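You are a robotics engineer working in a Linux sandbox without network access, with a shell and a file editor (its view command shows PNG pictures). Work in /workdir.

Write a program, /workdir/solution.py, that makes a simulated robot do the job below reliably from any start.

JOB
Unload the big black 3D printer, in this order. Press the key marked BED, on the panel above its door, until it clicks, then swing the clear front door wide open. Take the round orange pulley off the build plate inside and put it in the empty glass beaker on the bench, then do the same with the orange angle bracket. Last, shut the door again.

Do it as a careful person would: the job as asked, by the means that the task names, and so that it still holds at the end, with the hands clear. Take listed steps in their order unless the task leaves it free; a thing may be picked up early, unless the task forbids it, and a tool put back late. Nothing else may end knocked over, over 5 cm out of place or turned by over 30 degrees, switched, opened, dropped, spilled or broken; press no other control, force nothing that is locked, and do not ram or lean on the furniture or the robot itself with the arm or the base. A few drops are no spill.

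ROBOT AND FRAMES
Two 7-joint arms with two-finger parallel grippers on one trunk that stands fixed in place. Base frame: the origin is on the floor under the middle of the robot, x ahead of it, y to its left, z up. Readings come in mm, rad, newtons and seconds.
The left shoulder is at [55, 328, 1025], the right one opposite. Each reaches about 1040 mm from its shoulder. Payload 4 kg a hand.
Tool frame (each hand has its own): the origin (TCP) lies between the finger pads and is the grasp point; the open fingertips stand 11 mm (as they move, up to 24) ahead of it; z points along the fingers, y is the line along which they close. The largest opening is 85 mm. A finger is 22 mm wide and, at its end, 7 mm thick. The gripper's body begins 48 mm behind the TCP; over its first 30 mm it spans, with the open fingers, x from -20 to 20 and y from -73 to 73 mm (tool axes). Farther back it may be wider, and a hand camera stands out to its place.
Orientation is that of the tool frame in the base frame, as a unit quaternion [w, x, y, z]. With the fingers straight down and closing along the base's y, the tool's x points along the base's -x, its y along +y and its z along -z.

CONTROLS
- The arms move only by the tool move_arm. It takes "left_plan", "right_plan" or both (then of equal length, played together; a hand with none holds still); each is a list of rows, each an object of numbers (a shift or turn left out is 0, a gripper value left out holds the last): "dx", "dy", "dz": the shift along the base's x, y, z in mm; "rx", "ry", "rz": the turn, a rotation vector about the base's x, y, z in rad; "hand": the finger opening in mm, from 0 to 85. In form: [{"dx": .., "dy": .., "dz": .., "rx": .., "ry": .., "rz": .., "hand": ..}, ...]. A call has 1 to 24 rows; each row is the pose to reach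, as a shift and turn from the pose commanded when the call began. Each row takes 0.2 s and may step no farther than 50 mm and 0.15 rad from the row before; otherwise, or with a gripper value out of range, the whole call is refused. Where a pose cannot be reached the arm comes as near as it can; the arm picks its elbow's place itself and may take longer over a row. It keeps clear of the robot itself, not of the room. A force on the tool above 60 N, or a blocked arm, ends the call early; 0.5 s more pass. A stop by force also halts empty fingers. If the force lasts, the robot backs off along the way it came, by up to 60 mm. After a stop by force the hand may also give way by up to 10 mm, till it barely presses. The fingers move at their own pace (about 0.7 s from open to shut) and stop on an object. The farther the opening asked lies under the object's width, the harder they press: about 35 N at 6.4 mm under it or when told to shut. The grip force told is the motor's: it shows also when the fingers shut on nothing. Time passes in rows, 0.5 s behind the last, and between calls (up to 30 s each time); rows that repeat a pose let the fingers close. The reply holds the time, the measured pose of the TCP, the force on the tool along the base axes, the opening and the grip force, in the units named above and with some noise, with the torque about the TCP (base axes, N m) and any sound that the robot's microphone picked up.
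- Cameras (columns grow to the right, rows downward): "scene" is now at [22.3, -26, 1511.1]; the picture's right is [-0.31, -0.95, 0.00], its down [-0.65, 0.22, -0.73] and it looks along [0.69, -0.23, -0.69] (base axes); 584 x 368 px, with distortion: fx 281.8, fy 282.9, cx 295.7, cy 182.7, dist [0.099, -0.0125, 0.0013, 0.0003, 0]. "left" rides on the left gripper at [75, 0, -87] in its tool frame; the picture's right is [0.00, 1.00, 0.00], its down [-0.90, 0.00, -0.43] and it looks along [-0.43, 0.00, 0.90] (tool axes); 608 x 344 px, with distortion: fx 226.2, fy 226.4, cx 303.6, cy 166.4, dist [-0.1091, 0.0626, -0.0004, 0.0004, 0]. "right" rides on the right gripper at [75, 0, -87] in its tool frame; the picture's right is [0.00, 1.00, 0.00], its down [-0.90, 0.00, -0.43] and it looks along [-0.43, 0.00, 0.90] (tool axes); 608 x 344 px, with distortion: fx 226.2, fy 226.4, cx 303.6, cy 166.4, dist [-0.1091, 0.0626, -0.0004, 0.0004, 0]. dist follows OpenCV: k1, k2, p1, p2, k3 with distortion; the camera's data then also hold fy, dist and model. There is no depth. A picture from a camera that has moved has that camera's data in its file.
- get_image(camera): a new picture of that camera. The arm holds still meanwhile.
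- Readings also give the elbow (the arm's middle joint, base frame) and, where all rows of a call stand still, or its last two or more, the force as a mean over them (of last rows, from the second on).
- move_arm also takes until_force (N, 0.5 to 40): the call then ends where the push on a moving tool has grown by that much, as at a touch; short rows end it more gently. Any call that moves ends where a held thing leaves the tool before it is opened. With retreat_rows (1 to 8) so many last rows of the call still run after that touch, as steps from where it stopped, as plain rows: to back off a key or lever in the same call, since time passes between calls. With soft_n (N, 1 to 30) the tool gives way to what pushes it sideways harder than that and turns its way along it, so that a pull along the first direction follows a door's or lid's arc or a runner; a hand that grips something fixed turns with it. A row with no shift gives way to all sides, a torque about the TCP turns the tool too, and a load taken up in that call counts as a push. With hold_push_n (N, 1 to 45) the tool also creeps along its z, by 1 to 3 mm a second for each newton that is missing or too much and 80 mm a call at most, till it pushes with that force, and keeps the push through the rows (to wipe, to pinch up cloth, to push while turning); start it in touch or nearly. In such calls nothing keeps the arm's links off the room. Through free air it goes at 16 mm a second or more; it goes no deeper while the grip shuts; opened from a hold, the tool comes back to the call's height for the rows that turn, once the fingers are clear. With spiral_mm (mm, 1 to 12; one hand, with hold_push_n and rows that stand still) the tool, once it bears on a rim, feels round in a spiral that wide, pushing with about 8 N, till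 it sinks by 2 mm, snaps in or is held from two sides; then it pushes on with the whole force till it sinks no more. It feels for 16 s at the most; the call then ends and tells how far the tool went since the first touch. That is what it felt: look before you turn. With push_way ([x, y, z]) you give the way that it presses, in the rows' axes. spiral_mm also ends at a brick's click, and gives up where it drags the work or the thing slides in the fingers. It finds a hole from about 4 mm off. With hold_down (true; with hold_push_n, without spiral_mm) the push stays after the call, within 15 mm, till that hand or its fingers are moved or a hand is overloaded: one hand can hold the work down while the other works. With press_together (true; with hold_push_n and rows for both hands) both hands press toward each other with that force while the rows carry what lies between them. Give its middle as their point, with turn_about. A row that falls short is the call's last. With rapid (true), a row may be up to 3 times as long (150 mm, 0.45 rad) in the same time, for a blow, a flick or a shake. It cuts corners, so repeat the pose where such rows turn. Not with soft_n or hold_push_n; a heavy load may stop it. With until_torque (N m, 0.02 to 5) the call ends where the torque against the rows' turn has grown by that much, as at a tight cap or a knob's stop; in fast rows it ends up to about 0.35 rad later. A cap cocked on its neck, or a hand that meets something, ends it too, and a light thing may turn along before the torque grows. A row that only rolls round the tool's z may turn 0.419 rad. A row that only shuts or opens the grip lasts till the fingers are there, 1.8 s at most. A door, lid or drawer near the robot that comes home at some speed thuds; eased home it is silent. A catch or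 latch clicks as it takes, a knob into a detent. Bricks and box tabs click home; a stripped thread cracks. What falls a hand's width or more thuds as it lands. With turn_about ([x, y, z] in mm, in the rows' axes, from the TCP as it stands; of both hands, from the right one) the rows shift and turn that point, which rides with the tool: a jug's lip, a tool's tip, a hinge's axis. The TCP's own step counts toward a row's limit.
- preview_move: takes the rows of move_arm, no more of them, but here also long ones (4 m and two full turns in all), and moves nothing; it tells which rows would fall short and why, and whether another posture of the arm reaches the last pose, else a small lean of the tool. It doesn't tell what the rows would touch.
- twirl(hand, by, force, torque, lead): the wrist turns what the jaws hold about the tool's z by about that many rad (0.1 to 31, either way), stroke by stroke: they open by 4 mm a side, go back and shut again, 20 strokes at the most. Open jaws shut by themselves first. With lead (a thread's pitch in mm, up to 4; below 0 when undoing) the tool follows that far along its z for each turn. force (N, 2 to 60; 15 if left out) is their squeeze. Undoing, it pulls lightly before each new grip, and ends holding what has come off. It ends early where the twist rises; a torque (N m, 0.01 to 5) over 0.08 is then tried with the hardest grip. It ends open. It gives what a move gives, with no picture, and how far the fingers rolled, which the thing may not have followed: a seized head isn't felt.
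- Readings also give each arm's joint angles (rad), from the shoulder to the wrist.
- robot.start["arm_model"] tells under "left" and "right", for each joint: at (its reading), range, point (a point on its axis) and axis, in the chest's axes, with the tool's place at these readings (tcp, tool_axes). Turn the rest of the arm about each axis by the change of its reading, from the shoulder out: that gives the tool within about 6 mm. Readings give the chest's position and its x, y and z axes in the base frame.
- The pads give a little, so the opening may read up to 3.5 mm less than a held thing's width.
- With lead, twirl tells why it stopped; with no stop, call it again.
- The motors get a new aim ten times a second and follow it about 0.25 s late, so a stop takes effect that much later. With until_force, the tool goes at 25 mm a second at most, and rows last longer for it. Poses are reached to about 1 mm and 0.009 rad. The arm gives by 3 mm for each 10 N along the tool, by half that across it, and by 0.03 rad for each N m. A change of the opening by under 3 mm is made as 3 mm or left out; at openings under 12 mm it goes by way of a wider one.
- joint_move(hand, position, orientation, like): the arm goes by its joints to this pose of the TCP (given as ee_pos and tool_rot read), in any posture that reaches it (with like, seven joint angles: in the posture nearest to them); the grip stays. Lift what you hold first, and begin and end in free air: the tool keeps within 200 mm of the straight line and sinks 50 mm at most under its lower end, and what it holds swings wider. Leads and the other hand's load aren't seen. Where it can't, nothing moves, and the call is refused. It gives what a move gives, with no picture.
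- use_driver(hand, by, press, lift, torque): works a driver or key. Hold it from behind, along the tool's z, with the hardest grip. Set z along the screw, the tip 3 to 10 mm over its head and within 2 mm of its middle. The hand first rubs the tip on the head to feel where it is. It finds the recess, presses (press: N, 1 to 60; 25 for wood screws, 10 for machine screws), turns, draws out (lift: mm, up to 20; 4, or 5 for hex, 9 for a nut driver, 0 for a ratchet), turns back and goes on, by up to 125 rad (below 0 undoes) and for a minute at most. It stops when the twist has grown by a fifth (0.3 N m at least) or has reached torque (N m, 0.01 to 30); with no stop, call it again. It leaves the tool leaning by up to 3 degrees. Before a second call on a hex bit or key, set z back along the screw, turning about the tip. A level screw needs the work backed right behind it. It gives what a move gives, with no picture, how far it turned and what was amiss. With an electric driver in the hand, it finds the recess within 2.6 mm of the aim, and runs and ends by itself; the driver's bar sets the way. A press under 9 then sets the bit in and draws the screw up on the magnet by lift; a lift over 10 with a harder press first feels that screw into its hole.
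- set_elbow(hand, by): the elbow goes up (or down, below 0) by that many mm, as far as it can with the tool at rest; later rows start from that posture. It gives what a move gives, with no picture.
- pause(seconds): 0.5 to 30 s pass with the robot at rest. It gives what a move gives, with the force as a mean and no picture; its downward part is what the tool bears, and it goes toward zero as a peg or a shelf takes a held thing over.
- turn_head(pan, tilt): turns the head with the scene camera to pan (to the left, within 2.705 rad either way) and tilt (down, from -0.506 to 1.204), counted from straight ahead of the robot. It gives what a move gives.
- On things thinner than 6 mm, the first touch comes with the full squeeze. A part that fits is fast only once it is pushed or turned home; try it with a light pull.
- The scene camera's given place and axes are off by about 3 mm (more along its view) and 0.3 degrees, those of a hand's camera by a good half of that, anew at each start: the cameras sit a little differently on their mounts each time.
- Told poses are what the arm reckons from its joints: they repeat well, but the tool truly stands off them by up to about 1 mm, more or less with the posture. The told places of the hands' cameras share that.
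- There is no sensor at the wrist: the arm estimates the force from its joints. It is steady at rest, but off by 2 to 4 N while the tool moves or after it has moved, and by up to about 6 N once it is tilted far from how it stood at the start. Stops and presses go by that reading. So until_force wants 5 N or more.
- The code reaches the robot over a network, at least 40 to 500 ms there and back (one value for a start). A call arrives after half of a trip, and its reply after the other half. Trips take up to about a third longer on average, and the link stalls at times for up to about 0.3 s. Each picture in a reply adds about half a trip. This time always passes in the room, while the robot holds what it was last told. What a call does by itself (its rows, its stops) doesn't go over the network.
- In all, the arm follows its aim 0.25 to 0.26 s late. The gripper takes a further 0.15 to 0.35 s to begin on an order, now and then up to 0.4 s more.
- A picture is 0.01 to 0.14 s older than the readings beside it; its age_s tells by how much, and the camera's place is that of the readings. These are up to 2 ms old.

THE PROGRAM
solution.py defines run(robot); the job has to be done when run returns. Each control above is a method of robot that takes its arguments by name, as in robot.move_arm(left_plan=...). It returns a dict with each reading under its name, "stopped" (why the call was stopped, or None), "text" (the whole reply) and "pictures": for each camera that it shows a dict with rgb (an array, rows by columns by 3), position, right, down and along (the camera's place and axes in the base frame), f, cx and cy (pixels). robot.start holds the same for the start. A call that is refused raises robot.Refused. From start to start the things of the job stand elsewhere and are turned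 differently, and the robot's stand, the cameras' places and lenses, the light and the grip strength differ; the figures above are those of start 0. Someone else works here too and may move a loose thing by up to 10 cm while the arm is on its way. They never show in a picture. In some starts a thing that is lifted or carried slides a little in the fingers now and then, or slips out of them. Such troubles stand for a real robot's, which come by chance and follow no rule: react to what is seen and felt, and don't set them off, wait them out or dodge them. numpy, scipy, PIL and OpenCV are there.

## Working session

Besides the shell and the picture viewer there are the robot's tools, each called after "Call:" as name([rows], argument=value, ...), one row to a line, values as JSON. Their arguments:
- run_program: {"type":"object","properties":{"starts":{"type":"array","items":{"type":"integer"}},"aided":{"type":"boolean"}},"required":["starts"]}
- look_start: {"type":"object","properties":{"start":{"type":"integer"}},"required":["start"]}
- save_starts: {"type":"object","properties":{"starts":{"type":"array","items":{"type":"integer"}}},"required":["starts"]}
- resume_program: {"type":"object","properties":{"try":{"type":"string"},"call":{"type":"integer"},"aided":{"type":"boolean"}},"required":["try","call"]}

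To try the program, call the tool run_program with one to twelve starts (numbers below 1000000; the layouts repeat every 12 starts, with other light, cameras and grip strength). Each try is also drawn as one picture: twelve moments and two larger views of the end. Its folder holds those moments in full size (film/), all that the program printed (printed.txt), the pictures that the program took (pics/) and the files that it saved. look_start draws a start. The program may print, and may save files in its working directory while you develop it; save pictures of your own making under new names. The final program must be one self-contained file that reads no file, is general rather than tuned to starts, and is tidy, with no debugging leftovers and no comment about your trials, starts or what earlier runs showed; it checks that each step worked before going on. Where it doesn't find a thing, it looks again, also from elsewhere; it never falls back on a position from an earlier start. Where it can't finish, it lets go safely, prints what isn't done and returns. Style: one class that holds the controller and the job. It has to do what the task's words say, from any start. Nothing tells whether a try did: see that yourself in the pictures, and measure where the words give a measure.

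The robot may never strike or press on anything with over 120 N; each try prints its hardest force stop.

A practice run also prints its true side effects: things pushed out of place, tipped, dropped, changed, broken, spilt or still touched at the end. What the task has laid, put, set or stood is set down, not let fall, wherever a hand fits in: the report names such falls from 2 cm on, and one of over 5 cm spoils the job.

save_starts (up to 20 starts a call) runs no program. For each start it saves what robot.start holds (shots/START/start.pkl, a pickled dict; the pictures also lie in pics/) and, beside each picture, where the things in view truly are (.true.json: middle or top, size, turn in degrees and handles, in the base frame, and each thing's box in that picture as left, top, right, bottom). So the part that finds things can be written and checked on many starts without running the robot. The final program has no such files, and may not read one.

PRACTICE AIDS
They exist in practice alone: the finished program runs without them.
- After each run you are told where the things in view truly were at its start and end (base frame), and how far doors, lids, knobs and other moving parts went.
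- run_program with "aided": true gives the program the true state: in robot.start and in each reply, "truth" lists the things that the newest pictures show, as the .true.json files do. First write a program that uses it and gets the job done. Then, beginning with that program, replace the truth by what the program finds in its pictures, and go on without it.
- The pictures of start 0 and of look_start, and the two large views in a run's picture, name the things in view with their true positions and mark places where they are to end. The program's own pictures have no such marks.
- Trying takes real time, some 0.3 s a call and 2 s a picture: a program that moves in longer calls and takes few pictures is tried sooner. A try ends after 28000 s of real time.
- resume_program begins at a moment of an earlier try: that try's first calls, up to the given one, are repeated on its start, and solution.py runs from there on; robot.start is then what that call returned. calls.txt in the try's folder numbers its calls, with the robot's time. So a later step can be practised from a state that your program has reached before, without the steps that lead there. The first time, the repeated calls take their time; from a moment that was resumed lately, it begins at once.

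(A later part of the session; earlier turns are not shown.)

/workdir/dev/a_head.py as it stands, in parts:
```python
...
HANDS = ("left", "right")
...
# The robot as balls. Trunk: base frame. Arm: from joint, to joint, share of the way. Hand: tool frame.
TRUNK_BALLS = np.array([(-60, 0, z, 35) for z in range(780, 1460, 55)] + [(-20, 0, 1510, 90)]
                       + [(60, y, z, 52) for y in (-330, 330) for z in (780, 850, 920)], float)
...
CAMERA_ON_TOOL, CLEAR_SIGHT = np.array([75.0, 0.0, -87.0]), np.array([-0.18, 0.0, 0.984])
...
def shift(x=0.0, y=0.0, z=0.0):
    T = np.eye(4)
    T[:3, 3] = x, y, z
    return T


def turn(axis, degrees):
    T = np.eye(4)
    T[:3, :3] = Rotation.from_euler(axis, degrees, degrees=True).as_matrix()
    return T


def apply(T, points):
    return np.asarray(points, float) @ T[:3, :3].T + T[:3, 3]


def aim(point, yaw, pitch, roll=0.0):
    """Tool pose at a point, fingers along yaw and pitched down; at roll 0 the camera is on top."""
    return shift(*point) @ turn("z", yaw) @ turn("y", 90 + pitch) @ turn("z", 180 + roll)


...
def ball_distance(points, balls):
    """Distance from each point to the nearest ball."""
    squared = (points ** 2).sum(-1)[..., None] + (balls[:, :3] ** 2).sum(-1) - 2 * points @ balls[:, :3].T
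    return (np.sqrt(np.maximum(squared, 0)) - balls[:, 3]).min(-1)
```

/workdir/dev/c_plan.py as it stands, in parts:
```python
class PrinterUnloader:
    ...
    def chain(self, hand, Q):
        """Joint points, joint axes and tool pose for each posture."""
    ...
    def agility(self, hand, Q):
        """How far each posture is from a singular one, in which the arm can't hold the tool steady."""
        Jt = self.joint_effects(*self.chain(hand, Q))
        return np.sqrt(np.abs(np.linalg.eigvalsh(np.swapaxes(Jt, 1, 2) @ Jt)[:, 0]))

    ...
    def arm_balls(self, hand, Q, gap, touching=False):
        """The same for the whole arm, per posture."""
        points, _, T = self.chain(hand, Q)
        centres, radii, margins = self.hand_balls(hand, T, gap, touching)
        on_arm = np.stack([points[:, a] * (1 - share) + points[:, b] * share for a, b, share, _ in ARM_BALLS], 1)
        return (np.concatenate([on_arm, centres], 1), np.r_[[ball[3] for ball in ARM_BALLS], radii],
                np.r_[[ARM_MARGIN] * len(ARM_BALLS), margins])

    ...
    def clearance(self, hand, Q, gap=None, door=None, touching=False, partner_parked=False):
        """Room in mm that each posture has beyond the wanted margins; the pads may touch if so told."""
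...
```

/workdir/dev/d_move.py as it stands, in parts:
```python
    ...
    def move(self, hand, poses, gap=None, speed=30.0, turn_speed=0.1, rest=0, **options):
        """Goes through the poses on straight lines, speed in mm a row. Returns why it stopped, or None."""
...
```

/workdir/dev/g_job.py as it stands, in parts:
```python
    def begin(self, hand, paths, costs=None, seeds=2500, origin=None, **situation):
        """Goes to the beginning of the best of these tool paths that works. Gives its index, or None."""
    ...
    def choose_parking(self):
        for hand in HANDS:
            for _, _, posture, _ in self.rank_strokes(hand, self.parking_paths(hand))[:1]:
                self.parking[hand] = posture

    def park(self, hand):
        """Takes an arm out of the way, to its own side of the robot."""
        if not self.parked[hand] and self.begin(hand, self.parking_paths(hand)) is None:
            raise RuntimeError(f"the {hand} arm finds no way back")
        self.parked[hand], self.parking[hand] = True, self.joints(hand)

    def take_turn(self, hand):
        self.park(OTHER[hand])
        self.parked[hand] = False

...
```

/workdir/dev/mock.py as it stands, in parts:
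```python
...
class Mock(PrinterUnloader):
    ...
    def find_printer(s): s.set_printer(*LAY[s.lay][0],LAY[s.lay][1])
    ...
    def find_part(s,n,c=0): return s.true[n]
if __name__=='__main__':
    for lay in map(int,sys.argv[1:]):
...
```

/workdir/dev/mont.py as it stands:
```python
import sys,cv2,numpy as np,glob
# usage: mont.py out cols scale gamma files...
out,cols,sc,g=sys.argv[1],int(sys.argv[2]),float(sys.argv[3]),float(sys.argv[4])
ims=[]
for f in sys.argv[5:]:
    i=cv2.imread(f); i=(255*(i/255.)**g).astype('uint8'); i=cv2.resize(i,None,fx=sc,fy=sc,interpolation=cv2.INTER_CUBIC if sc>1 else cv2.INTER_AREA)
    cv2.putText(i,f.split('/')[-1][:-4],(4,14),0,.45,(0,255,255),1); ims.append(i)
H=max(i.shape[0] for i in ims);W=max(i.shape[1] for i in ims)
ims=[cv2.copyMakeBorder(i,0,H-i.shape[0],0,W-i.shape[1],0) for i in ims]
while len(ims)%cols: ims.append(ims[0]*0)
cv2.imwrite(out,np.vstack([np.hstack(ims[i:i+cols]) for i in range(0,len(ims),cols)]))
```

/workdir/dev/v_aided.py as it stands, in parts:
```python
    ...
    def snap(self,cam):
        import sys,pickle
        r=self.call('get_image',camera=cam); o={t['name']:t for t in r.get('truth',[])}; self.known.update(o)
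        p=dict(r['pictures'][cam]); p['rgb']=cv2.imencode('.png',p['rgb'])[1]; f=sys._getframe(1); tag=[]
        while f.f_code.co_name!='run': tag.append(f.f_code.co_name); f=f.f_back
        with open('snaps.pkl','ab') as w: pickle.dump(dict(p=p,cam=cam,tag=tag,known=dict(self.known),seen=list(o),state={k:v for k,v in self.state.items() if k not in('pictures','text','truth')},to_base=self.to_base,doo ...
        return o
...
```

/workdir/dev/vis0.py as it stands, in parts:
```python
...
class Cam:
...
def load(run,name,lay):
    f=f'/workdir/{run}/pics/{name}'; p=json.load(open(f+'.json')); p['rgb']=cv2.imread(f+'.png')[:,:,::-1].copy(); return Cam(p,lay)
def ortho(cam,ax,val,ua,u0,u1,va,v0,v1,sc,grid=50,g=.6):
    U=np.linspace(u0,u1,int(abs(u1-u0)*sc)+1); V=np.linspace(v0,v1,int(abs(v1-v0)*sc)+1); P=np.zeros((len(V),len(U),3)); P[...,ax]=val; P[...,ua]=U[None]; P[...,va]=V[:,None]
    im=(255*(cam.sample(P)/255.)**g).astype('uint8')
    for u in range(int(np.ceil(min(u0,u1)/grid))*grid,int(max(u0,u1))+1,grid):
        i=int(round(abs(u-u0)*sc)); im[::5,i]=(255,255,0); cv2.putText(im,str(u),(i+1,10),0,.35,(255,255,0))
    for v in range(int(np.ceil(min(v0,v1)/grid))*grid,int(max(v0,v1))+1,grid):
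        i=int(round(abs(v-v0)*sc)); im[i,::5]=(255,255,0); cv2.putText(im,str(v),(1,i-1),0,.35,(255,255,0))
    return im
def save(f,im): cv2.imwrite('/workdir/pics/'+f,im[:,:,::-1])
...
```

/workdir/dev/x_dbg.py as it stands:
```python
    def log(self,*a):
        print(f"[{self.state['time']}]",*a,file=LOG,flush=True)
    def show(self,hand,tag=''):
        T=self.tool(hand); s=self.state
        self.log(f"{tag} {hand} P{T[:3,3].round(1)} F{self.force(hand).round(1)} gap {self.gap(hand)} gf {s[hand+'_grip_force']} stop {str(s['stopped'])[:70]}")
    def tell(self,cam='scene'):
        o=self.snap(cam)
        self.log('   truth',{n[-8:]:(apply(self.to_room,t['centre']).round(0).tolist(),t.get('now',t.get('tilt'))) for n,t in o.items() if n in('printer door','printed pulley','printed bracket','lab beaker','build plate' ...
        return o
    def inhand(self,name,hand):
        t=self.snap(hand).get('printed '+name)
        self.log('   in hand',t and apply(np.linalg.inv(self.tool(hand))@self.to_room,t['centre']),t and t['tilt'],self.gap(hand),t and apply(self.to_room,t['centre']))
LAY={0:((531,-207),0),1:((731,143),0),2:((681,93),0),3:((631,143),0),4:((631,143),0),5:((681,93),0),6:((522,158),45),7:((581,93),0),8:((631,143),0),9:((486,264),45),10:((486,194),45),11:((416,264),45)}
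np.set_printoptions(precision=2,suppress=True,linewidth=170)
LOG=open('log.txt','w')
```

```bash
cd /workdir; grep -H -E "MOVED|LOST|NO STROKE|BEGIN|REFUSED|HOP|no route" runs/015_*/log.txt | cut -c1-230 | head -30; echo; for s in 24 33; do echo == $s; cut -c1-200 runs/015_start$s/log.txt | grep -E "place|lowered|truth|gripped|lifted" ; done; ls -la runs/015_start24 | head -20
```

```text
runs/015_start24/log.txt:[5.8]    HOP left [-2.66  0.04 -1.04  1.54  0.3   1.57 -1.51] [ 0.19 -0.02  0.21  0.   -0.02 -0.01  0.02] None 
runs/015_start24/log.txt:[122.9]    HOP right [ 1.59 -1.87  0.79  2.27  1.54  1.25 -0.2 ] [-0.16  0.18  0.25  0.01 -0.05 -0.32  0.02] None 
runs/015_start24/log.txt:[133.2]    HOP right [ 1.44 -1.7   1.05  2.15  1.41  0.94 -0.02] [-0.13  0.29  0.3   0.   -0.25 -0.41  0.2 ] None 
runs/015_start24/log.txt:[156.3]    HOP right [ 1.38 -1.09  0.76  1.9   0.22  0.84 -0.22] [-0.29  0.27  0.21  0.   -0.62  0.05  0.61] None 
runs/015_start24/log.txt:[193.8]    HOP right [ 0.2   0.   -0.15  1.8   0.3  -0.46 -0.33] [ 0.24 -0.01  0.24  0.01  0.01 -0.   -0.01] None 
runs/015_start24/log.txt:[247.3]    HOP right [-2.09 -0.12 -2.63  1.48  0.02  0.92 -0.68] [ 0.18 -0.02  0.21 -0.   -0.05 -0.    0.04] None 
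runs/015_start26/log.txt:[6.5]    HOP right [-2.67  0.04 -1.04  1.54  0.3   1.57 -1.51] [ 0.21 -0.02  0.23  0.01 -0.02 -0.01  0.03] None 
runs/015_start27/log.txt:[113.8]    HOP left [-1.55 -0.02 -2.55  1.59 -0.83  0.88  2.18] [ 0.2  -0.01  0.2  -0.   -0.01  0.    0.  ] None 
runs/015_start27/log.txt:[316.3]    REFUSED it found no way there; nothing moved [ 1.36 -0.57 -0.51  0.85  0.63  1.28  1.5 ] [ 1.58 -0.83 -0.68  0.98  0.7   1.22  1.32]
runs/015_start30/log.txt:[246.4]    REFUSED it found no way there; nothing moved [ 1.25  0.47  0.98  0.73  2.39 -0.66  2.72] [ 1.23  0.54  1.12  0.96  2.31 -0.04  2.77]
runs/015_start30/log.txt:[352.7]    HOP left [ 0.61 -0.02  0.21  1.19  0.76  1.57  1.45] [-0.22  0.01 -0.21 -0.   -0.   -0.01 -0.  ] None 
runs/015_start33/log.txt:[126.3]    HOP left [-1.94  0.86  2.37  2.01  0.86  1.11 -1.72] [ 0.26 -0.22 -0.09  0.    0.21  0.29 -0.24] None 
runs/015_start33/log.txt:[127.5]    HOP left [-1.91  0.92  2.33  1.96  0.86  1.17 -1.71] [ 0.29 -0.29 -0.15  0.    0.25  0.38 -0.28] None 
runs/015_start34/log.txt:[20.8]    HOP right [ 2.23 -0.7   1.1   1.9  -1.04 -0.04  2.12] [-0.01  0.01  0.01 -0.    0.22  0.02 -0.22] None 
runs/015_start34/log.txt:[296.1]    no route
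runs/015_start34/log.txt:[296.1]    BEGIN failed right 521 3.021536641027392
runs/015_start34/log.txt:[312.8]    HOP right [ 1.25  0.58  0.29  1.09 -2.73  0.06  1.72] [ 0.02  0.    0.03 -0.    0.2   0.   -0.21] None 
runs/015_start35/log.txt:[15.9]    REFUSED it found no way there; nothing moved [-1.69 -0.37  0.28  1.45 -0.33  1.8  -2.19] [-1.72 -1.25  0.01  1.88 -0.48  1.48 -1.65]
runs/015_start35/log.txt:[20.8]    HOP left [-1.74 -0.99 -0.12  1.45 -0.54  1.56 -1.38] [ 1.41  0.56 -0.66 -0.02  1.41  0.26 -1.37] None 
runs/015_start35/log.txt:[23.4]    HOP left [-1.69 -1.3  -0.25  1.45 -0.65  1.51 -1.03] [ 0.72  0.71 -1.13 -0.02  1.41  0.06 -1.25] None 
runs/015_start35/log.txt:[23.4]    REFUSED it found no way there; nothing moved [-0.97 -0.59 -1.38  1.43  0.76  1.57 -2.29] [-1.65 -1.6  -0.38  1.46 -0.76  1.46 -0.68]
runs/015_start35/log.txt:[32.7]    REFUSED it found no way there; nothing moved [-1.68 -1.01 -0.73  1.64 -0.14  1.64 -1.31] [-1.67 -1.44 -0.52  1.53 -0.49  1.51 -0.89]
runs/015_start35/log.txt:[32.7]    BEGIN failed left 0 0.7961997390555119
runs/015_start35/log.txt:[46.2]    HOP left [ 0.47  0.02  0.    1.11  0.69  1.3  -1.68] [-0.34  0.01 -0.36 -0.01  0.02  0.01 -0.01] None 
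runs/015_start35/log.txt:[182.3]    HOP left [-1.7   0.07 -2.62  1.89  0.98  0.86 -1.32] [ 0.23  0.    0.21 -0.01  0.01  0.03 -0.01] None 
runs/015_start35/log.txt:[221.8]    HOP left [-1.8  -0.14 -2.75  1.64  0.83  1.43 -1.84] [ 0.17 -0.02  0.21 -0.   -0.04 -0.03  0.03] None 
runs/015_start35/log.txt:[249.6]   MOVED 1 [ 149.91 -185.26  913.5 ] [ 1.   -0.07  0.  ]

== 24
[141.6] gripped right P[ 128.8 -147.7  941.5] F[-1.7  0.9  9.1] gap 43.7 gf 30.2 stop None
[144.2] lifted right P[  67.3 -183.9  961.7] F[-0.8 -1.3  3.1] gap 43.7 gf 30.0 stop None
[176.7]    place (0, 50, 0, 7, 9.0)
[179.1] lowered right P[ 95. 150. 932.] F[-0.2 -0.7  2.6] gap 43.7 gf 30.1 stop None
[182.3]    truth {'ter door': ([-178.0, 61.0, 1013.0], 110.2), 'd pulley': ([103.0, 146.0, 824.0], 0), 'b beaker': ([102.0, 150.0, 857.0], 0), ' bracket': ([140.0, -230.0, 931.0], 0), 'ld plate': ([18
[224.9] gripped right P[ 114.8 -203.5  951.3] F[-0.9 -1.2  2. ] gap 4.8 gf 27.1 stop None
[227.5] lifted right P[  45.1 -194.1  973.8] F[ 0.1 -1.8  2. ] gap 4.8 gf 27.2 stop None
[266.7]    place (-20, 30, 60, 43, 8.5)
[270.9] lowered right P[ 77.4 161.9 927.1] F[-1.2 -1.2  2.7] gap 4.8 gf 27.1 stop None
[274.9]    truth {'ter door': ([-178.0, 61.0, 1013.0], 110.2), 'd pulley': ([102.0, 146.0, 824.0], 0), 'b beaker': ([103.0, 150.0, 857.0], 0), ' bracket': ([105.0, 152.0, 851.0], 0), 'ld plate': ([188
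== 33
[219.0] gripped left P[ 130.  -143.   941.3] F[-1.8  0.3  2.9] gap 42.9 gf 41.0 stop None
[221.7] lifted left P[  60.3 -142.9  963.5] F[-1.8  1.1  2. ] gap 42.9 gf 41.3 stop None
[240.4]    place (10, 60, 0, 8, 8.9)
[242.9] lowered left P[118.2 150.7 932.9] F[-0.8  0.8  2.1] gap 42.9 gf 41.4 stop None
[246.2]    truth {'ter door': ([-177.0, 60.0, 1013.0], 110.0), 'd pulley': ([115.0, 146.0, 836.0], 90), 'b beaker': ([122.0, 151.0, 857.0], 0), ' bracket': ([140.0, -233.0, 931.0], 0), 'ld plate': ([1
[271.9] gripped left P[ 110.2 -211.1  948.7] F[-3.7  1.6  2.1] gap 4.8 gf 38.2 stop None
[274.6] lifted left P[  40.4 -210.6  970.6] F[-1.1  1.2  0.6] gap 4.8 gf 39.0 stop None
[302.7]    place (10, 50, 45, 46, 3.9)
[306.9] lowered left P[110.2 159.7 925.6] F[-2.   0.1  1.9] gap 4.8 gf 38.7 stop None
[311.0]    truth {'ter door': ([-177.0, 60.0, 1013.0], 110.0), 'd pulley': ([115.0, 144.0, 836.0], 90), 'b beaker': ([122.0, 151.0, 857.0], 0), ' bracket': ([122.0, 151.0, 875.0], 13), 'ld plate': ([1
total 10552
drwxr-xr-x  4 agent agent    4096 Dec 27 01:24 .
drwxr-xr-x 30 agent agent    4096 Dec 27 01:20 ..
-rw-r--r--  1 agent agent    4337 Jan  1  1970 calls.txt
drwxr-xr-x  2 agent agent    4096 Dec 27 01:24 film
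-rw-r--r--  1 agent agent 1702117 Jan  1  1970 film.png
-rw-r--r--  1 agent agent    4148 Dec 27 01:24 log.txt
drwxr-xr-x  2 agent agent    4096 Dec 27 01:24 pics
-rw-r--r--  1 agent agent       0 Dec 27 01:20 printed.txt
-rw-r--r--  1 agent agent 9016604 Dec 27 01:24 snaps.pkl
-rw-r--r--  1 agent agent   42165 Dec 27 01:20 solution.py
```

```bash
cd /workdir/dev; cat off.py; cat > t7.py <<'EOF'
exec(open('mock.py').read().split("if __name__")[0])
u=Mock(11); u.find_printer()
def rep(h,q):
    q=np.array(q); c,r,m=u.arm_balls(h,q,0); cb=apply(u.to_base,c[0]); pts=apply(u.to_base,u.chain(h,q)[0][0]); T=u.to_base@u.chain(h,q)[2][0]
    d=ball_distance(cb,TRUNK_BALLS)-r
    print(h,q,'elbow',pts[3].round(),'wrist',pts[5].round(),'tcp',T[:3,3].round(),'trunk',d[3:].min().round(),d[3:].argmin()+3,'agil',u.agility(h,q).round(2),'cl',u.clearance(h,q).round())
for q in ([-1.69,-0.37,0.28,1.45,-0.33,1.8,-2.19],[-1.72,-1.25,0.01,1.88,-0.48,1.48,-1.65],[-1.65,-1.6,-0.38,1.46,-0.76,1.46,-0.68],[-1.67,-1.44,-0.52,1.53,-0.49,1.51,-0.89],[-1.74,-0.99,-0.12,1.45,-0.54,1.56,-1.38],[-1.69,-1.3,-0.25,1.45,-0.65,1.51,-1.03],[-1.68,-1.01,-0.73,1.64,-0.14,1.64,-1.31]): rep('left',q)
u=Mock(3); u.find_printer()
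for h in HANDS:
  for q in ([1.36,-0.57,-0.51,0.85,0.63,1.28,1.5],[1.58,-0.83,-0.68,0.98,0.7,1.22,1.32]): rep(h,q)
u=Mock(0); u.find_printer()
for q,d in (([1.59,-1.87,0.79,2.27,1.54,1.25,-0.2],[-0.16,0.18,0.25,0.01,-0.05,-0.32,0.02]),([1.44,-1.7,1.05,2.15,1.41,0.94,-0.02],[-0.13,0.29,0.3,0.,-0.25,-0.41,0.2]),([1.38,-1.09,0.76,1.9,0.22,0.84,-0.22],[-0.29,0.27,0.21,0.,-0.62,0.05,0.61])):
    rep('right',q); rep('right',np.add(q,d))
u=Mock(9); u.find_printer()
for q,d in (([-1.94,0.86,2.37,2.01,0.86,1.11,-1.72],[0.26,-0.22,-0.09,0.,0.21,0.29,-0.24]),):
    rep('left',q); rep('left',np.add(q,d))
print(u.models['left']['low'],u.models['left']['high'],u.models['left']['points'])
EOF
python t7.py | cut -c1-220; grep -n "joint_move" ../runs/015_start27/calls.txt | tail -12 | cut -c1-200
```

```text
import pickle,time,types
exec(''.join(open(f).read() for f in('a_head.py','b_parts.py','c_plan.py','d_move.py','g_job.py','x_dbg.py')))
def mk(s):
    u=PrinterUnloader(types.SimpleNamespace(start=pickle.load(open(f'../shots/{s}/start.pkl','rb'))))
    u.set_printer(*LAY[s][0],LAY[s][1]); return u
left [-1.69 -0.37  0.28  1.45 -0.33  1.8  -2.19] elbow [  72.  180. 1418.] wrist [ -39.  436. 1562.] tcp [  53.  547. 1288.] trunk 68.0 6 agil [0.46] cl [46.]
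left [-1.72 -1.25  0.01  1.88 -0.48  1.48 -1.65] elbow [ 114.  -66. 1157.] wrist [  90.  118. 1412.] tcp [ 196.  375. 1275.] trunk 45.0 11 agil [0.54] cl [23.]
left [-1.65 -1.6  -0.38  1.46 -0.76  1.46 -0.68] elbow [  88.  -90. 1010.] wrist [ 212. -123. 1297.] tcp [ 413.  112. 1279.] trunk 54.0 5 agil [0.42] cl [22.]
left [-1.67 -1.44 -0.52  1.53 -0.49  1.51 -0.89] elbow [  95.  -86. 1076.] wrist [ 254.  -48. 1345.] tcp [ 368.  228. 1264.] trunk 60.0 5 agil [0.45] cl [20.]
left [-1.74 -0.99 -0.12  1.45 -0.54  1.56 -1.38] elbow [ 114.  -18. 1255.] wrist [ 134.  125. 1534.] tcp [ 256.  378. 1403.] trunk 45.0 10 agil [0.43] cl [23.]
left [-1.69 -1.3  -0.25  1.45 -0.65  1.51 -1.03] elbow [ 103.  -74. 1136.] wrist [ 180.  -20. 1436.] tcp [ 345.  234. 1372.] trunk 65.0 5 agil [0.42] cl [34.]
left [-1.68 -1.01 -0.73  1.64 -0.14  1.64 -1.31] elbow [  92.  -27. 1245.] wrist [ 290.  136. 1428.] tcp [ 269.  360. 1215.] trunk 58.0 6 agil [0.51] cl [36.]
left [ 1.36 -0.57 -0.51  0.85  0.63  1.28  1.5 ] elbow [  18.  556. 1377.] wrist [ -88.  473. 1662.] tcp [  17.  186. 1711.] trunk 166.0 36 agil [0.24] cl [124.]
left [ 1.58 -0.83 -0.68  0.98  0.7   1.22  1.32] elbow [  70.  643. 1306.] wrist [-100.  640. 1571.] tcp [ -90.  356. 1695.] trunk 189.0 3 agil [0.28] cl [167.]
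right [ 1.36 -0.57 -0.51  0.85  0.63  1.28  1.5 ] elbow [  18. -556. 1377.] wrist [ -88. -473. 1662.] tcp [  17. -186. 1711.] trunk 166.0 32 agil [0.24] cl [124.]
right [ 1.58 -0.83 -0.68  0.98  0.7   1.22  1.32] elbow [  70. -643. 1306.] wrist [-100. -640. 1571.] tcp [ -90. -356. 1695.] trunk 189.0 3 agil [0.28] cl [167.]
right [ 1.59 -1.87  0.79  2.27  1.54  1.25 -0.2 ] elbow [  75. -733.  905.] wrist [ 239. -588. 1131.] tcp [ 492. -469.  998.] trunk 105.0 3 agil [0.36] cl [5.]
right [ 1.43 -1.69  1.04  2.28  1.49  0.93 -0.18] elbow [  10. -746.  980.] wrist [ 237. -587. 1130.] tcp [ 491. -469.  998.] trunk 123.0 3 agil [0.28] cl [6.]
right [ 1.44 -1.7   1.05  2.15  1.41  0.94 -0.02] elbow [  14. -746.  976.] wrist [ 257. -623. 1134.] tcp [ 511. -504. 1003.] trunk 122.0 3 agil [0.3] cl [-10.]
right [ 1.31 -1.41  1.35  2.15  1.16  0.53  0.18] elbow [ -37. -733. 1098.] wrist [ 256. -625. 1134.] tcp [ 512. -506. 1005.] trunk 149.0 3 agil [0.23] cl [-10.]
right [ 1.38 -1.09  0.76  1.9   0.22  0.84 -0.22] elbow [  -3. -696. 1223.] wrist [ 230. -545. 1371.] tcp [ 400. -300. 1290.] trunk 174.0 3 agil [0.43] cl [86.]
right [ 1.09 -0.82  0.97  1.9  -0.4   0.89  0.39] elbow [ -73. -604. 1316.] wrist [ 230. -544. 1373.] tcp [ 402. -301. 1290.] trunk 191.0 3 agil [0.42] cl [84.]
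left [-1.94  0.86  2.37  2.01  0.86  1.11 -1.72] elbow [ -71.  624. 1296.] wrist [-177.  335. 1360.] tcp [  36.  111. 1352.] trunk 78.0 29 agil [0.43] cl [32.]
left [-1.68  0.64  2.28  2.01  1.07  1.4  -1.96] elbow [  16.  582. 1359.] wrist [-178.  335. 1360.] tcp [  33.  109. 1351.] trunk 77.0 29 agil [0.4] cl [30.]
[-3.05 -2.2  -3.05  0.03 -3.05 -2.04 -3.05] [3.05 2.2  3.05 2.53 3.05 2.04 3.05] [[  60.   330.1  896.4]
 [  65.2  328.8 1024.8]
 [  94.4  420.5 1212. ]
 [ 114.   509.  1402. ]
 [ 285.   392.5 1427.4]
 [ 373.5  335.5 1438.9]
 [ 373.5  335.5 1271.5]]
161:161 267.8 s joint_move
162:162 268.8 s joint_move
174:174 288.9 s joint_move
175:175 291.1 s joint_move
186:186 311.8 s joint_move
187:187 314.1 s joint_move
188:188 316.3 s joint_move
189:189 318.8 s joint_move
190:190 320.3 s joint_move
191:191 321.8 s joint_move
192:192 323.5 s joint_move
193:193 325.1 s joint_move
```

```bash
cd /workdir; ls shots/0 shots/0/pics; python dev/mont.py pics/m.png 3 1 0.8 $(for s in 0 1 2 3 6 7 9 10 11; do echo shots/$s/pics/*scene.png; done)
```

```text
shots/0:
pics
start.pkl

shots/0/pics:
000_left.json
000_left.png
000_left.true.json
000_right.json
000_right.png
000_right.true.json
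000_scene.json
000_scene.png
000_scene.true.json
```

View /workdir/pics/m.png

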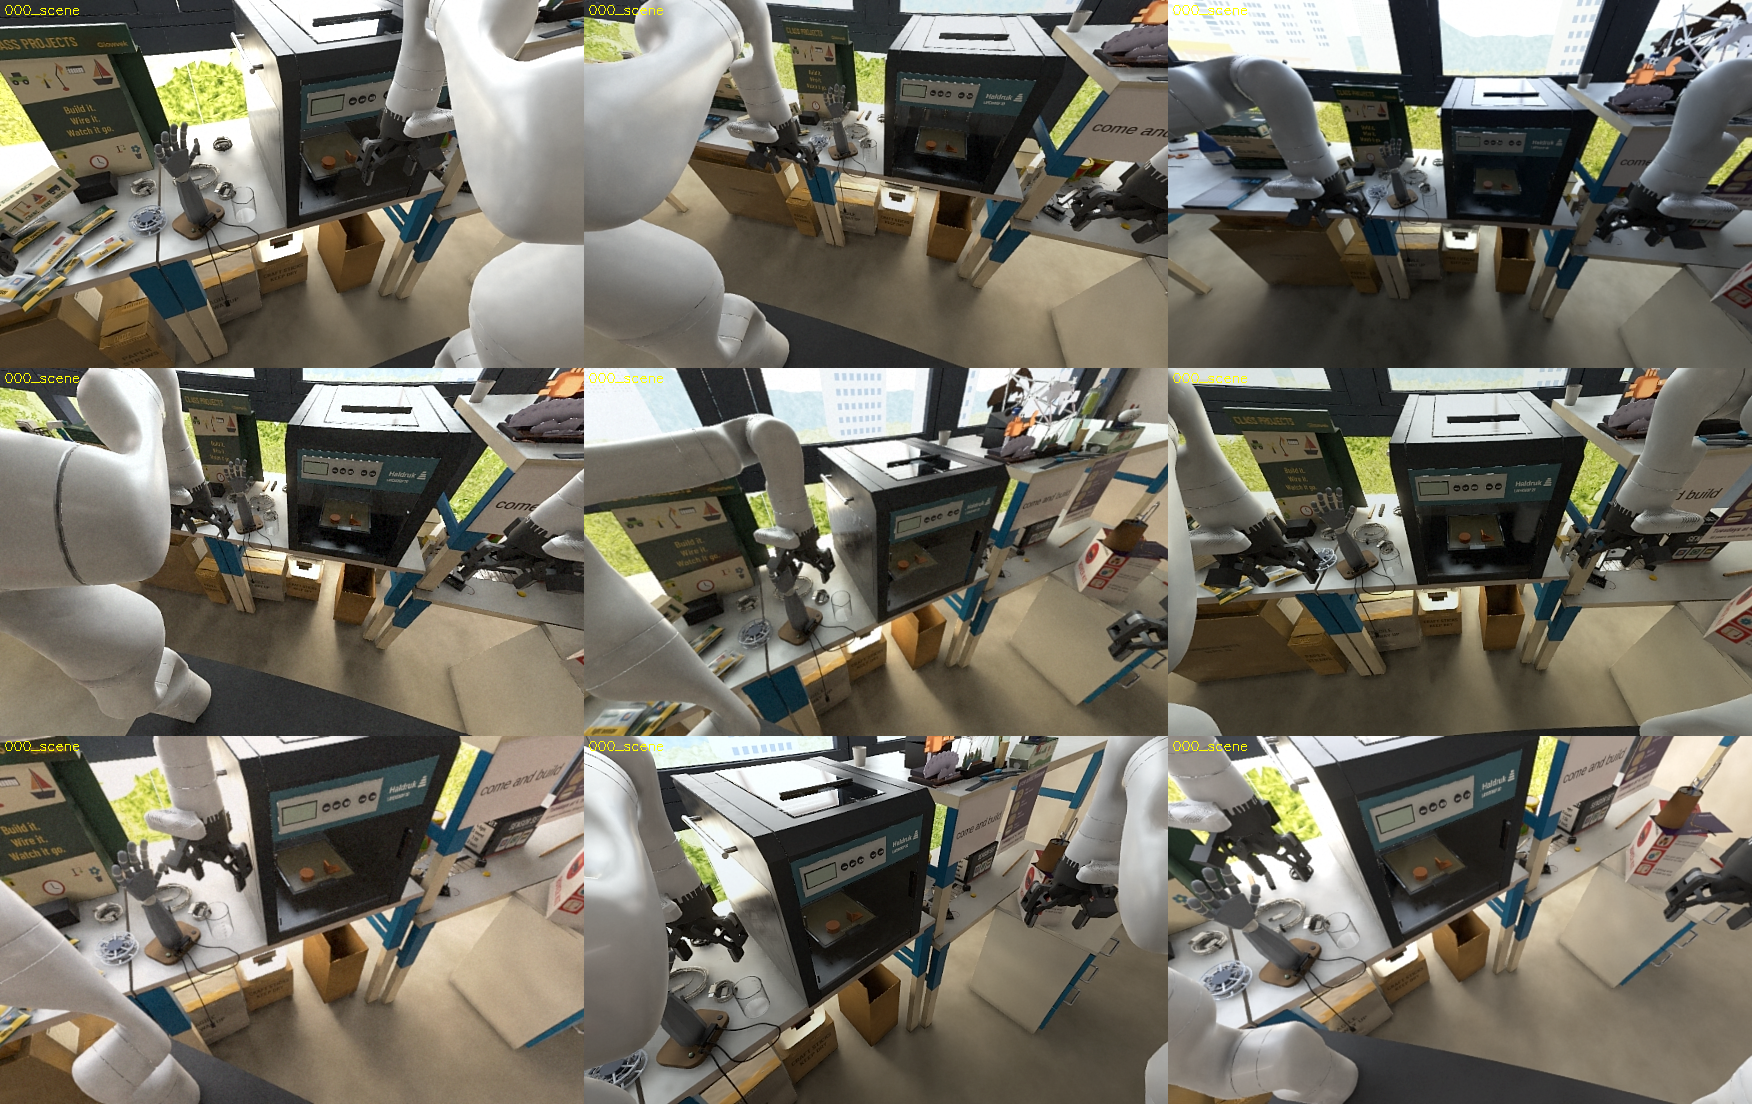

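```bash
cd /workdir/dev; cat > data.py <<'EOF'
import pickle,glob,sys,time,types
exec(open('/workdir/dev/vis0.py').read())
def snaps(run):
    out=[]
    with open(f'/workdir/runs/{run}/snaps.pkl','rb') as f:
        while True:
            try: d=pickle.load(f)
            except EOFError: break
            d['run']=run; d['k']=len(out); out.append(d)
    return out
def pic(d):
    p=dict(d['p']); p['rgb']=cv2.imdecode(p['rgb'],1); return p
def lay(d):
    T=d['to_base']; return (T[:2,3],np.degrees(np.arctan2(T[1,0],T[0,0])))
def cam(d): return Cam(pic(d),lay(d))
def runs(pat='015_*'): return sorted(p.split('/')[-2] for p in glob.glob(f'/workdir/runs/{pat}/snaps.pkl'))
EOF
cat > t8.py <<'EOF'
exec(open('data.py').read())
S=snaps('015_start24'); print([(d['k'],d['cam'],d['tag'][0],d['tag'][1] if len(d['tag'])>1 else '') for d in S]); print(S[0]['p'].keys())
rows=[]
for r in runs():
    ds=[d for d in snaps(r) if d['tag'][0]=='refine_printer']
    c=cam(ds[0]); print(r,c.c.round(),c.R[2].round(2),len(ds))
    rows.append(ortho(c,0,-3,1,50,-420,2,1290,1140,1.8,grid=1000,g=.6))
save('m.png',np.hstack([np.vstack(rows[:4]),np.vstack(rows[4:8])]))
EOF
python t8.py | cut -c1-1200
```

```text
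[(0, 'right', 'refine_printer', 'press_key'), (1, 'right', 'refine_printer', 'press_key'), (2, 'right', 'look_at', 'work'), (3, 'right', 'look_at', 'work'), (4, 'right', 'swing_door', 'move_door'), (5, 'right', 'swing_door', 'move_door'), (6, 'right', 'swing_door', 'move_door'), (7, 'right', 'look_at', 'unload'), (8, 'right', 'look_at', 'unload'), (9, 'right', 'inhand', 'unload'), (10, 'right', 'inhand', 'unload'), (11, 'right', 'inhand', 'unload'), (12, 'right', 'inhand', 'unload'), (13, 'right', 'look_at', 'unload'), (14, 'right', 'look_at', 'unload'), (15, 'right', 'inhand', 'unload'), (16, 'right', 'inhand', 'unload'), (17, 'right', 'inhand', 'unload'), (18, 'right', 'tell', 'unload'), (19, 'right', 'look_at', 'unload'), (20, 'right', 'look_at', 'unload'), (21, 'right', 'inhand', 'unload'), (22, 'right', 'inhand', 'unload'), (23, 'right', 'inhand', 'unload'), (24, 'right', 'inhand', 'unload'), (25, 'right', 'look_at', 'unload'), (26, 'right', 'look_at', 'unload'), (27, 'right', 'inhand', 'unload'), (28, 'right', 'inhand', 'unload'), (29, 'right', 'inhand', 'unload'), (30, 'right', 'tell', 'unload'), (31, 'right', 'swing_door', 'move_door'), (32, 'right', 'swing_door', 'move_doo
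dict_keys(['position', 'right', 'down', 'along', 'f', 'cx', 'cy', 'fy', 'dist', 'model', 'age_s', 'rgb'])
015_start24 [-182. -162. 1317.] [ 0.65  0.01 -0.76] 2
015_start25 [-180. -162. 1318.] [ 0.65  0.   -0.76] 2
015_start26 [-180. -161. 1318.] [ 0.65 -0.   -0.76] 2
015_start27 [-180. -161. 1317.] [ 0.65 -0.   -0.76] 2
015_start30 [-181. -162. 1317.] [ 0.65 -0.   -0.76] 2
015_start31 [-182. -161. 1317.] [ 0.65 -0.   -0.76] 2
015_start33 [-181. -161. 1317.] [ 0.65 -0.   -0.76] 2
015_start34 [-181. -162. 1317.] [ 0.65  0.01 -0.76] 2
015_start35 [-180. -161. 1317.] [ 0.65 -0.   -0.76] 2
```

View /workdir/pics/m.png

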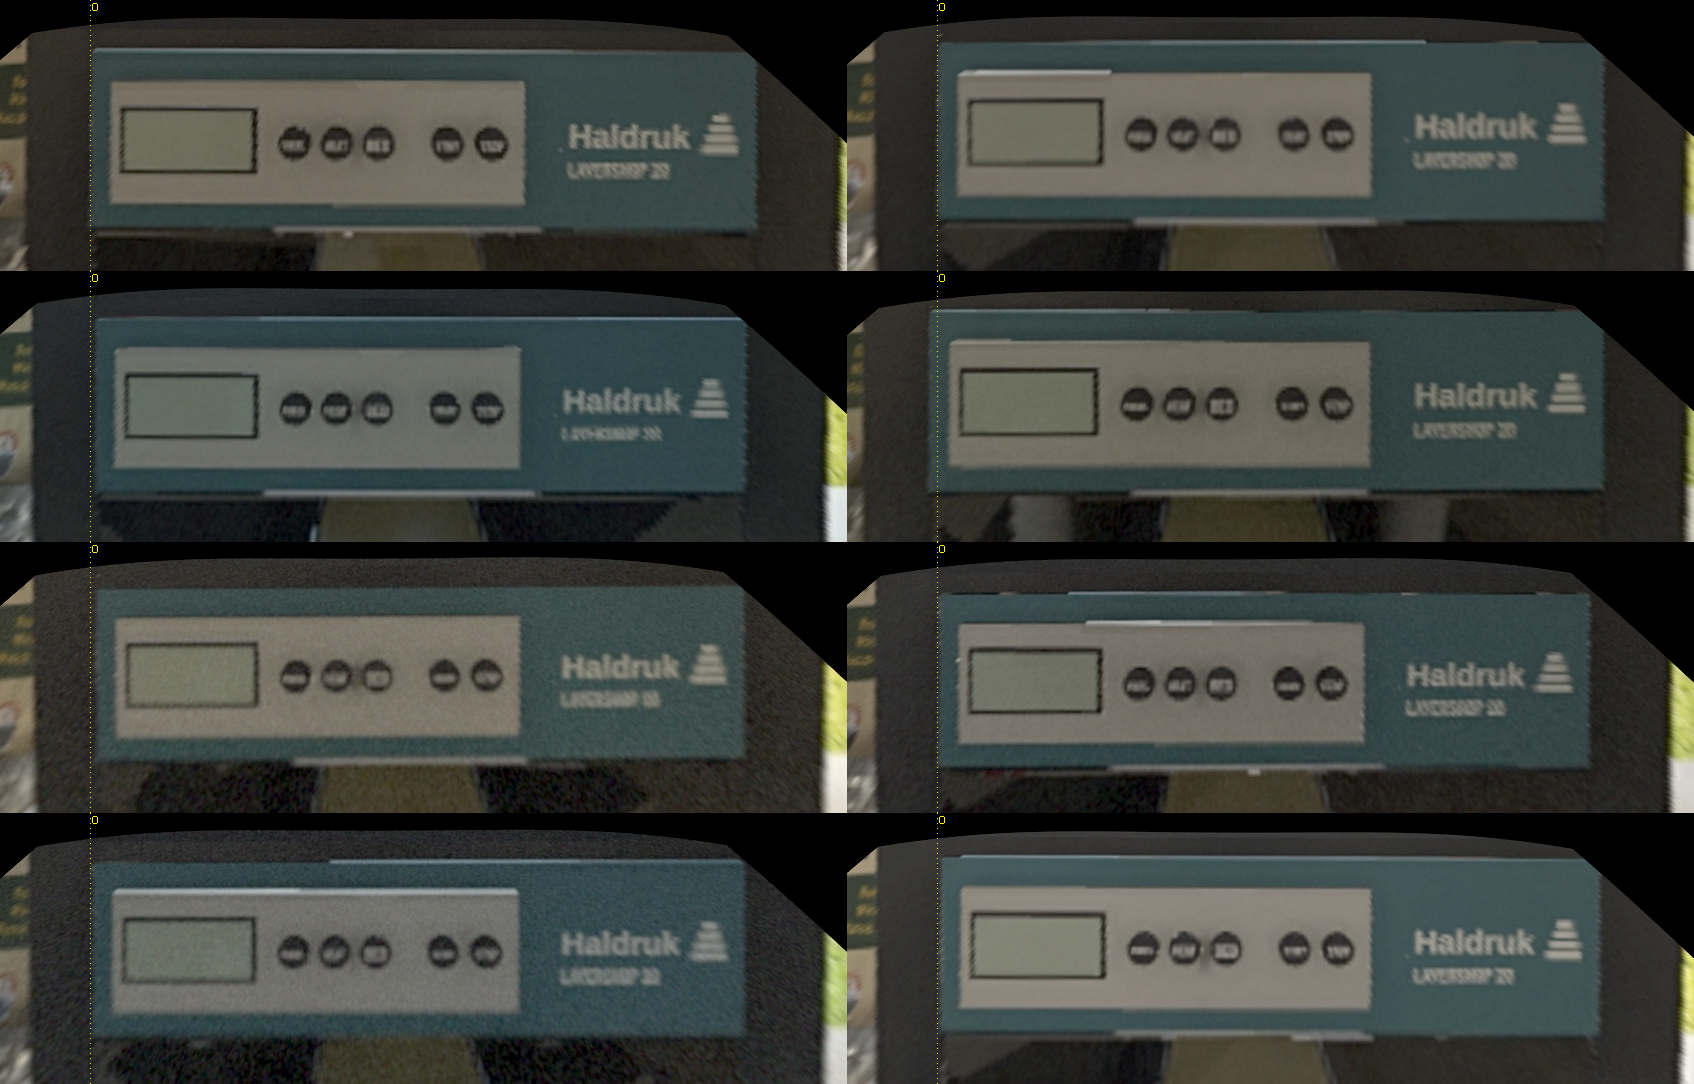

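```bash
cd /workdir/dev; cat > t9.py <<'EOF'
exec(open('data.py').read())
rows=[]
for r in runs():
    S=snaps(r); ds=[d for d in S if d['tag'][0]=='look_at']
    sel=[ds[0],ds[4],ds[-1]]
    rows.append(np.hstack([pic(d)['rgb'] for d in sel]))
    print(r,[(cam(d).c.round(),cam(d).R[2].round(2)) for d in sel[:1]])
save('m.png',np.vstack([rows[i] for i in (0,2,4,6)]))
EOF
python t9.py | cut -c1-200
```

```text
015_start24 [(array([   0.,  190., 1132.]), array([ 0.25, -0.  , -0.97]))]
015_start25 [(array([   1.,  190., 1132.]), array([ 0.25, -0.  , -0.97]))]
015_start26 [(array([   3.,  190., 1132.]), array([ 0.25, -0.  , -0.97]))]
015_start27 [(array([  27.,  252., 1132.]), array([ 0.22, -0.13, -0.97]))]
015_start30 [(array([   0.,  190., 1131.]), array([ 0.25, -0.  , -0.97]))]
015_start31 [(array([   0.,  191., 1132.]), array([ 0.25, -0.  , -0.97]))]
015_start33 [(array([  64.,  191., 1157.]), array([-0.01, -0.  , -1.  ]))]
015_start34 [(array([   1.,  190., 1131.]), array([ 0.25, -0.  , -0.97]))]
015_start35 [(array([  65.,  190., 1158.]), array([-0.01, -0.  , -1.  ]))]
```

View /workdir/pics/m.png

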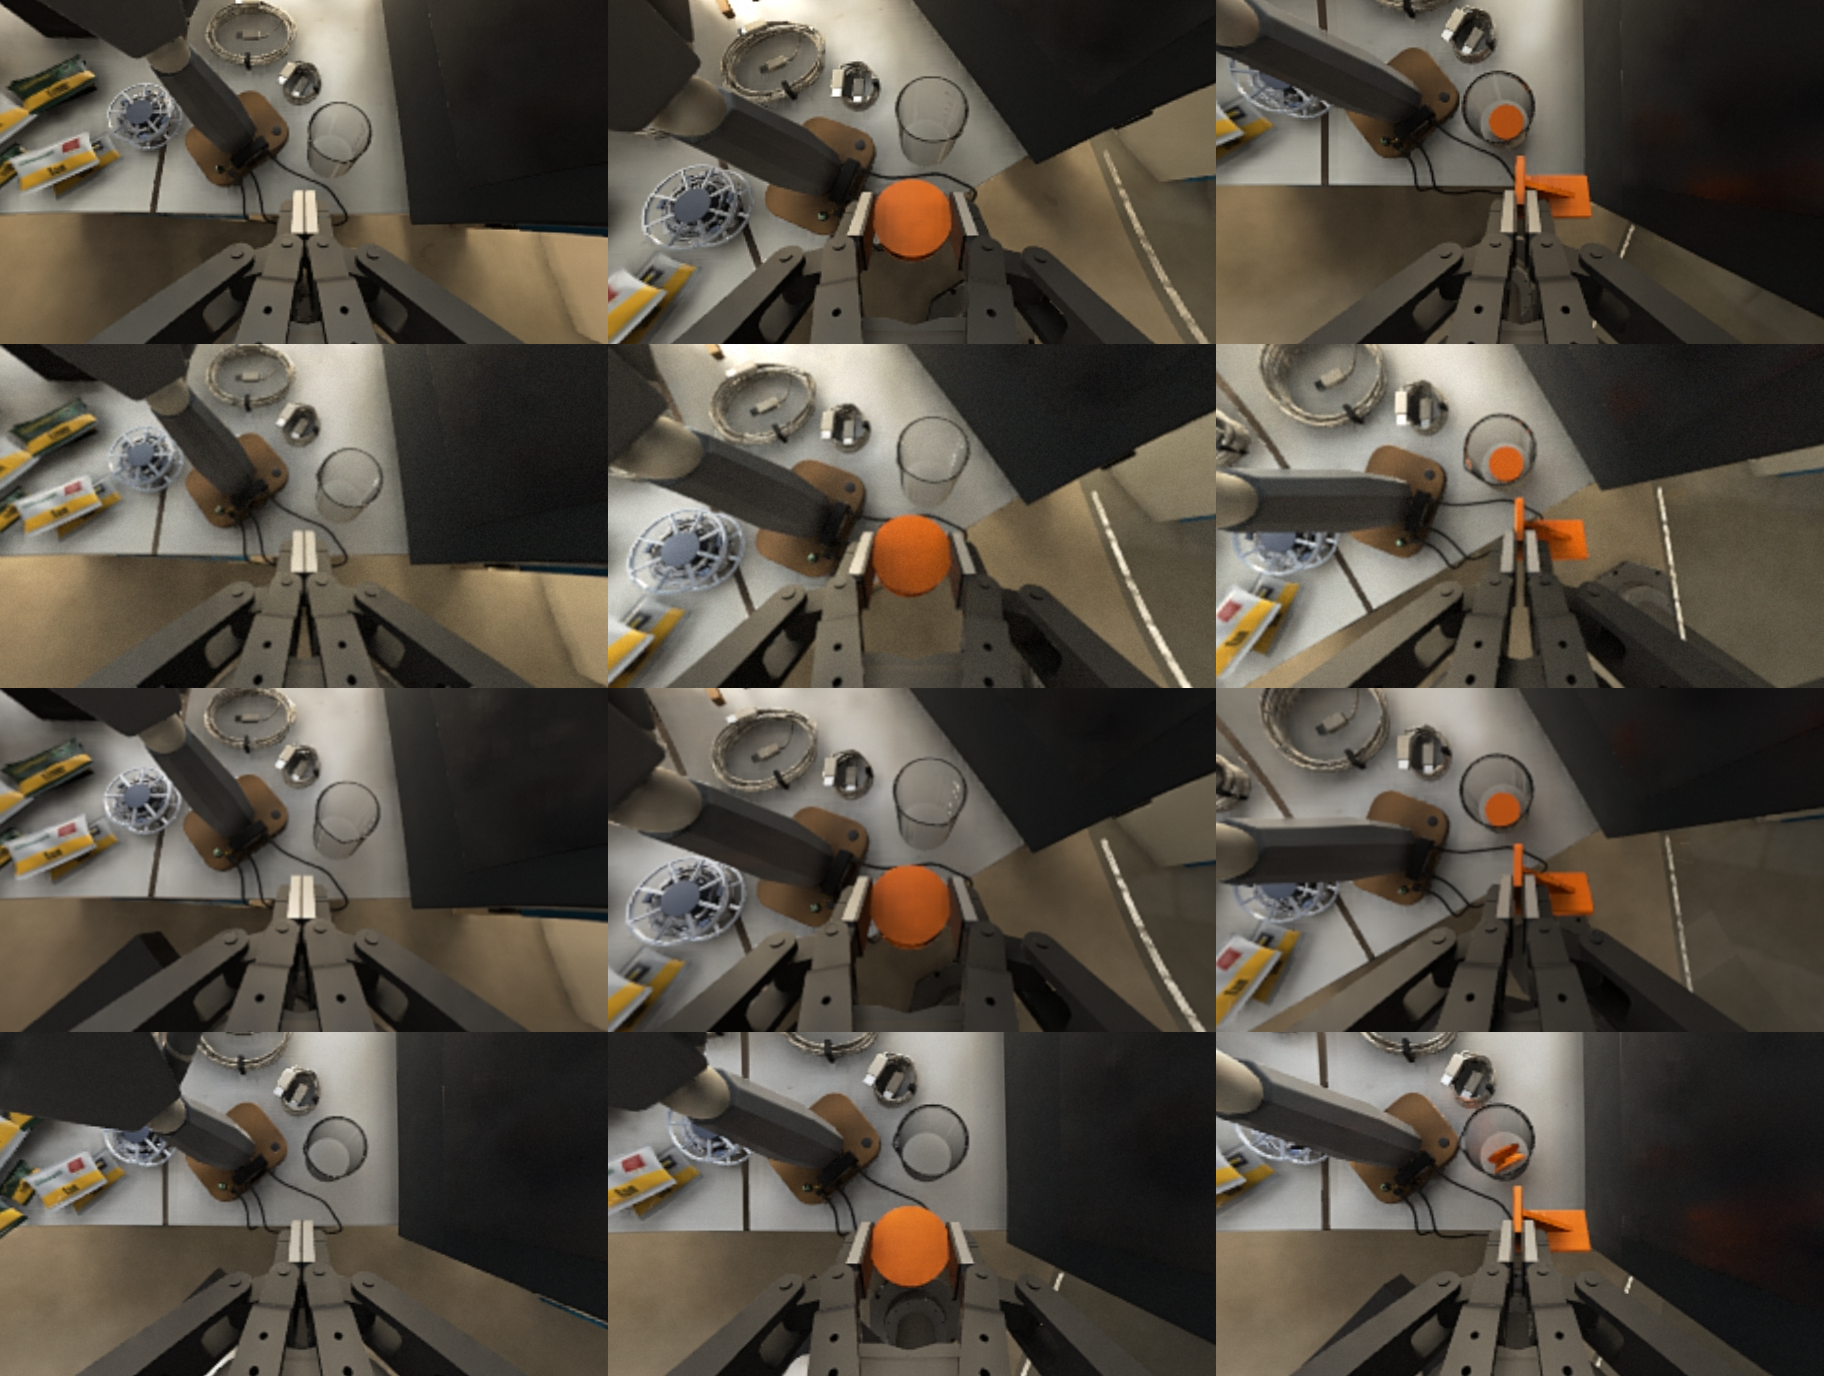

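```bash
cd /workdir/dev; cat > y2.py <<'EOF'
    def work(self):
        self.find_printer()
        self.choose_parking()
        for hand in HANDS:
            self.take_turn(hand)
            steps=[(260,-20,0),(220,-10,0),(170,0,0),(220,10,0),(260,20,0),(290,10,0),(330,0,0)]
            atts=list(itertools.product((-20,0,20),(0,15,30),(0,)))
            paths=[[aim((0,-186,1213),*a)@turn('x',o)@shift(*-(CAMERA_ON_TOOL+d*CLEAR_SIGHT)) for d,o,_ in steps] for a in atts]
            i=self.begin(hand,paths,[abs(a[0])/100 for a in atts])
            self.log(hand,i is not None and atts[i])
            if i is None: continue
            for k in (0,2,4,6):
                self.move(hand,paths[i][max(k-1,0):k+1],rest=2); self.snap(hand)
        for hand in HANDS: self.park(hand)
        self.snap('scene')
EOF
sed -i 's/TRUNK_BALLS = np.array(\[(-60, 0, z, 35) for z in range(780, 1460, 55)\] + \[(-20, 0, 1510, 90)\]/TRUNK_BALLS = np.array([(-60, 0, z, 85) for z in range(780, 1460, 55)] + [(-20, 0, 1510, 120)]/' a_head.py; grep -n "TRUNK_BALLS =" a_head.py
cat a_head.py b_parts.py c_plan.py d_move.py g_job.py y2.py v_aided.py x_dbg.py z_run.py > ../solution.py; cat mk2.sh; (timeout 500 bash mk2.sh 2>&1 | grep -E "==|hops|TROUBLE|NO STROKE|BEGIN|no route|!!" | cut -c1-150)
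```

```text
45:TRUNK_BALLS = np.array([(-60, 0, z, 85) for z in range(780, 1460, 55)] + [(-20, 0, 1510, 120)]
(python mock.py 0 11 9 10 > /tmp/a.txt 2>&1 & python mock.py 1 7 6 2 3 > /tmp/b.txt 2>&1; wait); cat /tmp/a.txt /tmp/b.txt | grep -v "carrier\|^\[(" | sed 's/np.float64//g; s/  */ /g' | cut -c1-120 | tr '\n' '|' | sed 's/== /\n/g' | head -c 5000
layout 0| door right handle 8 0.0 25| door right edge 33 25.0 70| door right edge 33 70.0 110.0| place (-10, 40, 0, 3, 9.9)| place (-20, 30, 60, 43, 8
layout 11| door right handle 7 0.0 40| door left edge 21 40.0 110.0| place (0, 70, 15, 9, 8.8)| place (-170, 50, 30, 36, 3.8)| door left edge 20 110.0
layout 9| door right handle 7 0.0 55| door left handle 9 55.0 110.0| place (10, 50, -15, 3, 8.9)| place (10, 50, 45, 46, 3.9)| door left edge 21 110.0
layout 10| door right handle 8 0.0 55| door left edge 21 55.0 110.0| place (0, 60, -15, 5, 8.9)| place (10, 60, 45, 43, 3.1)| door left edge 20 110.0 
layout 1| door left handle 6 0.0 110.0| place (-20, 20, 0, 4, 9.3)| place (-30, 20, 60, 40, 9.6)| door left handle 4 110.0 0.0|64 hops 33 s|
layout 7| door left handle 4 0.0 25| door right edge 24 25.0 70| door left edge 32 70.0 110.0| place (-20, 40, 0, 3, 9.9)| place (-40, 20, 75, 43, 9.3
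layout 6| door right handle 7 0.0 40| door right handle 8 40.0 70| door right edge 33 70.0 110.0| place (-10, 40, 15, 2, 8.9)| place (-30, 30, 75, 46,
layout 2| door left handle 4 0.0 40| door left handle 6 40.0 70| door left handle 8 70.0 110.0| place (-20, 40, 0, 3, 9.9)| place (-30, 20, 75, 43, 9.
layout 3| door left handle 8 0.0 70| door left edge 32 70.0 110.0| place (0, 40, 0, 3, 9.9)| place (-10, 30, 60, 45, 7.8)| door left edge 30 110.0 55|
```

```bash
grep -h -E "hops|TROUBLE|NO STROKE|BEGIN|no route|!!" /tmp/a.txt /tmp/b.txt | tr '\n' '|' | cut -c1-600
```

```text
99 hops 30 s|130 hops 38 s|139 hops 38 s|110 hops 35 s|64 hops 33 s|131 hops 41 s|102 hops 34 s|117 hops 39 s|101 hops 32 s|
```

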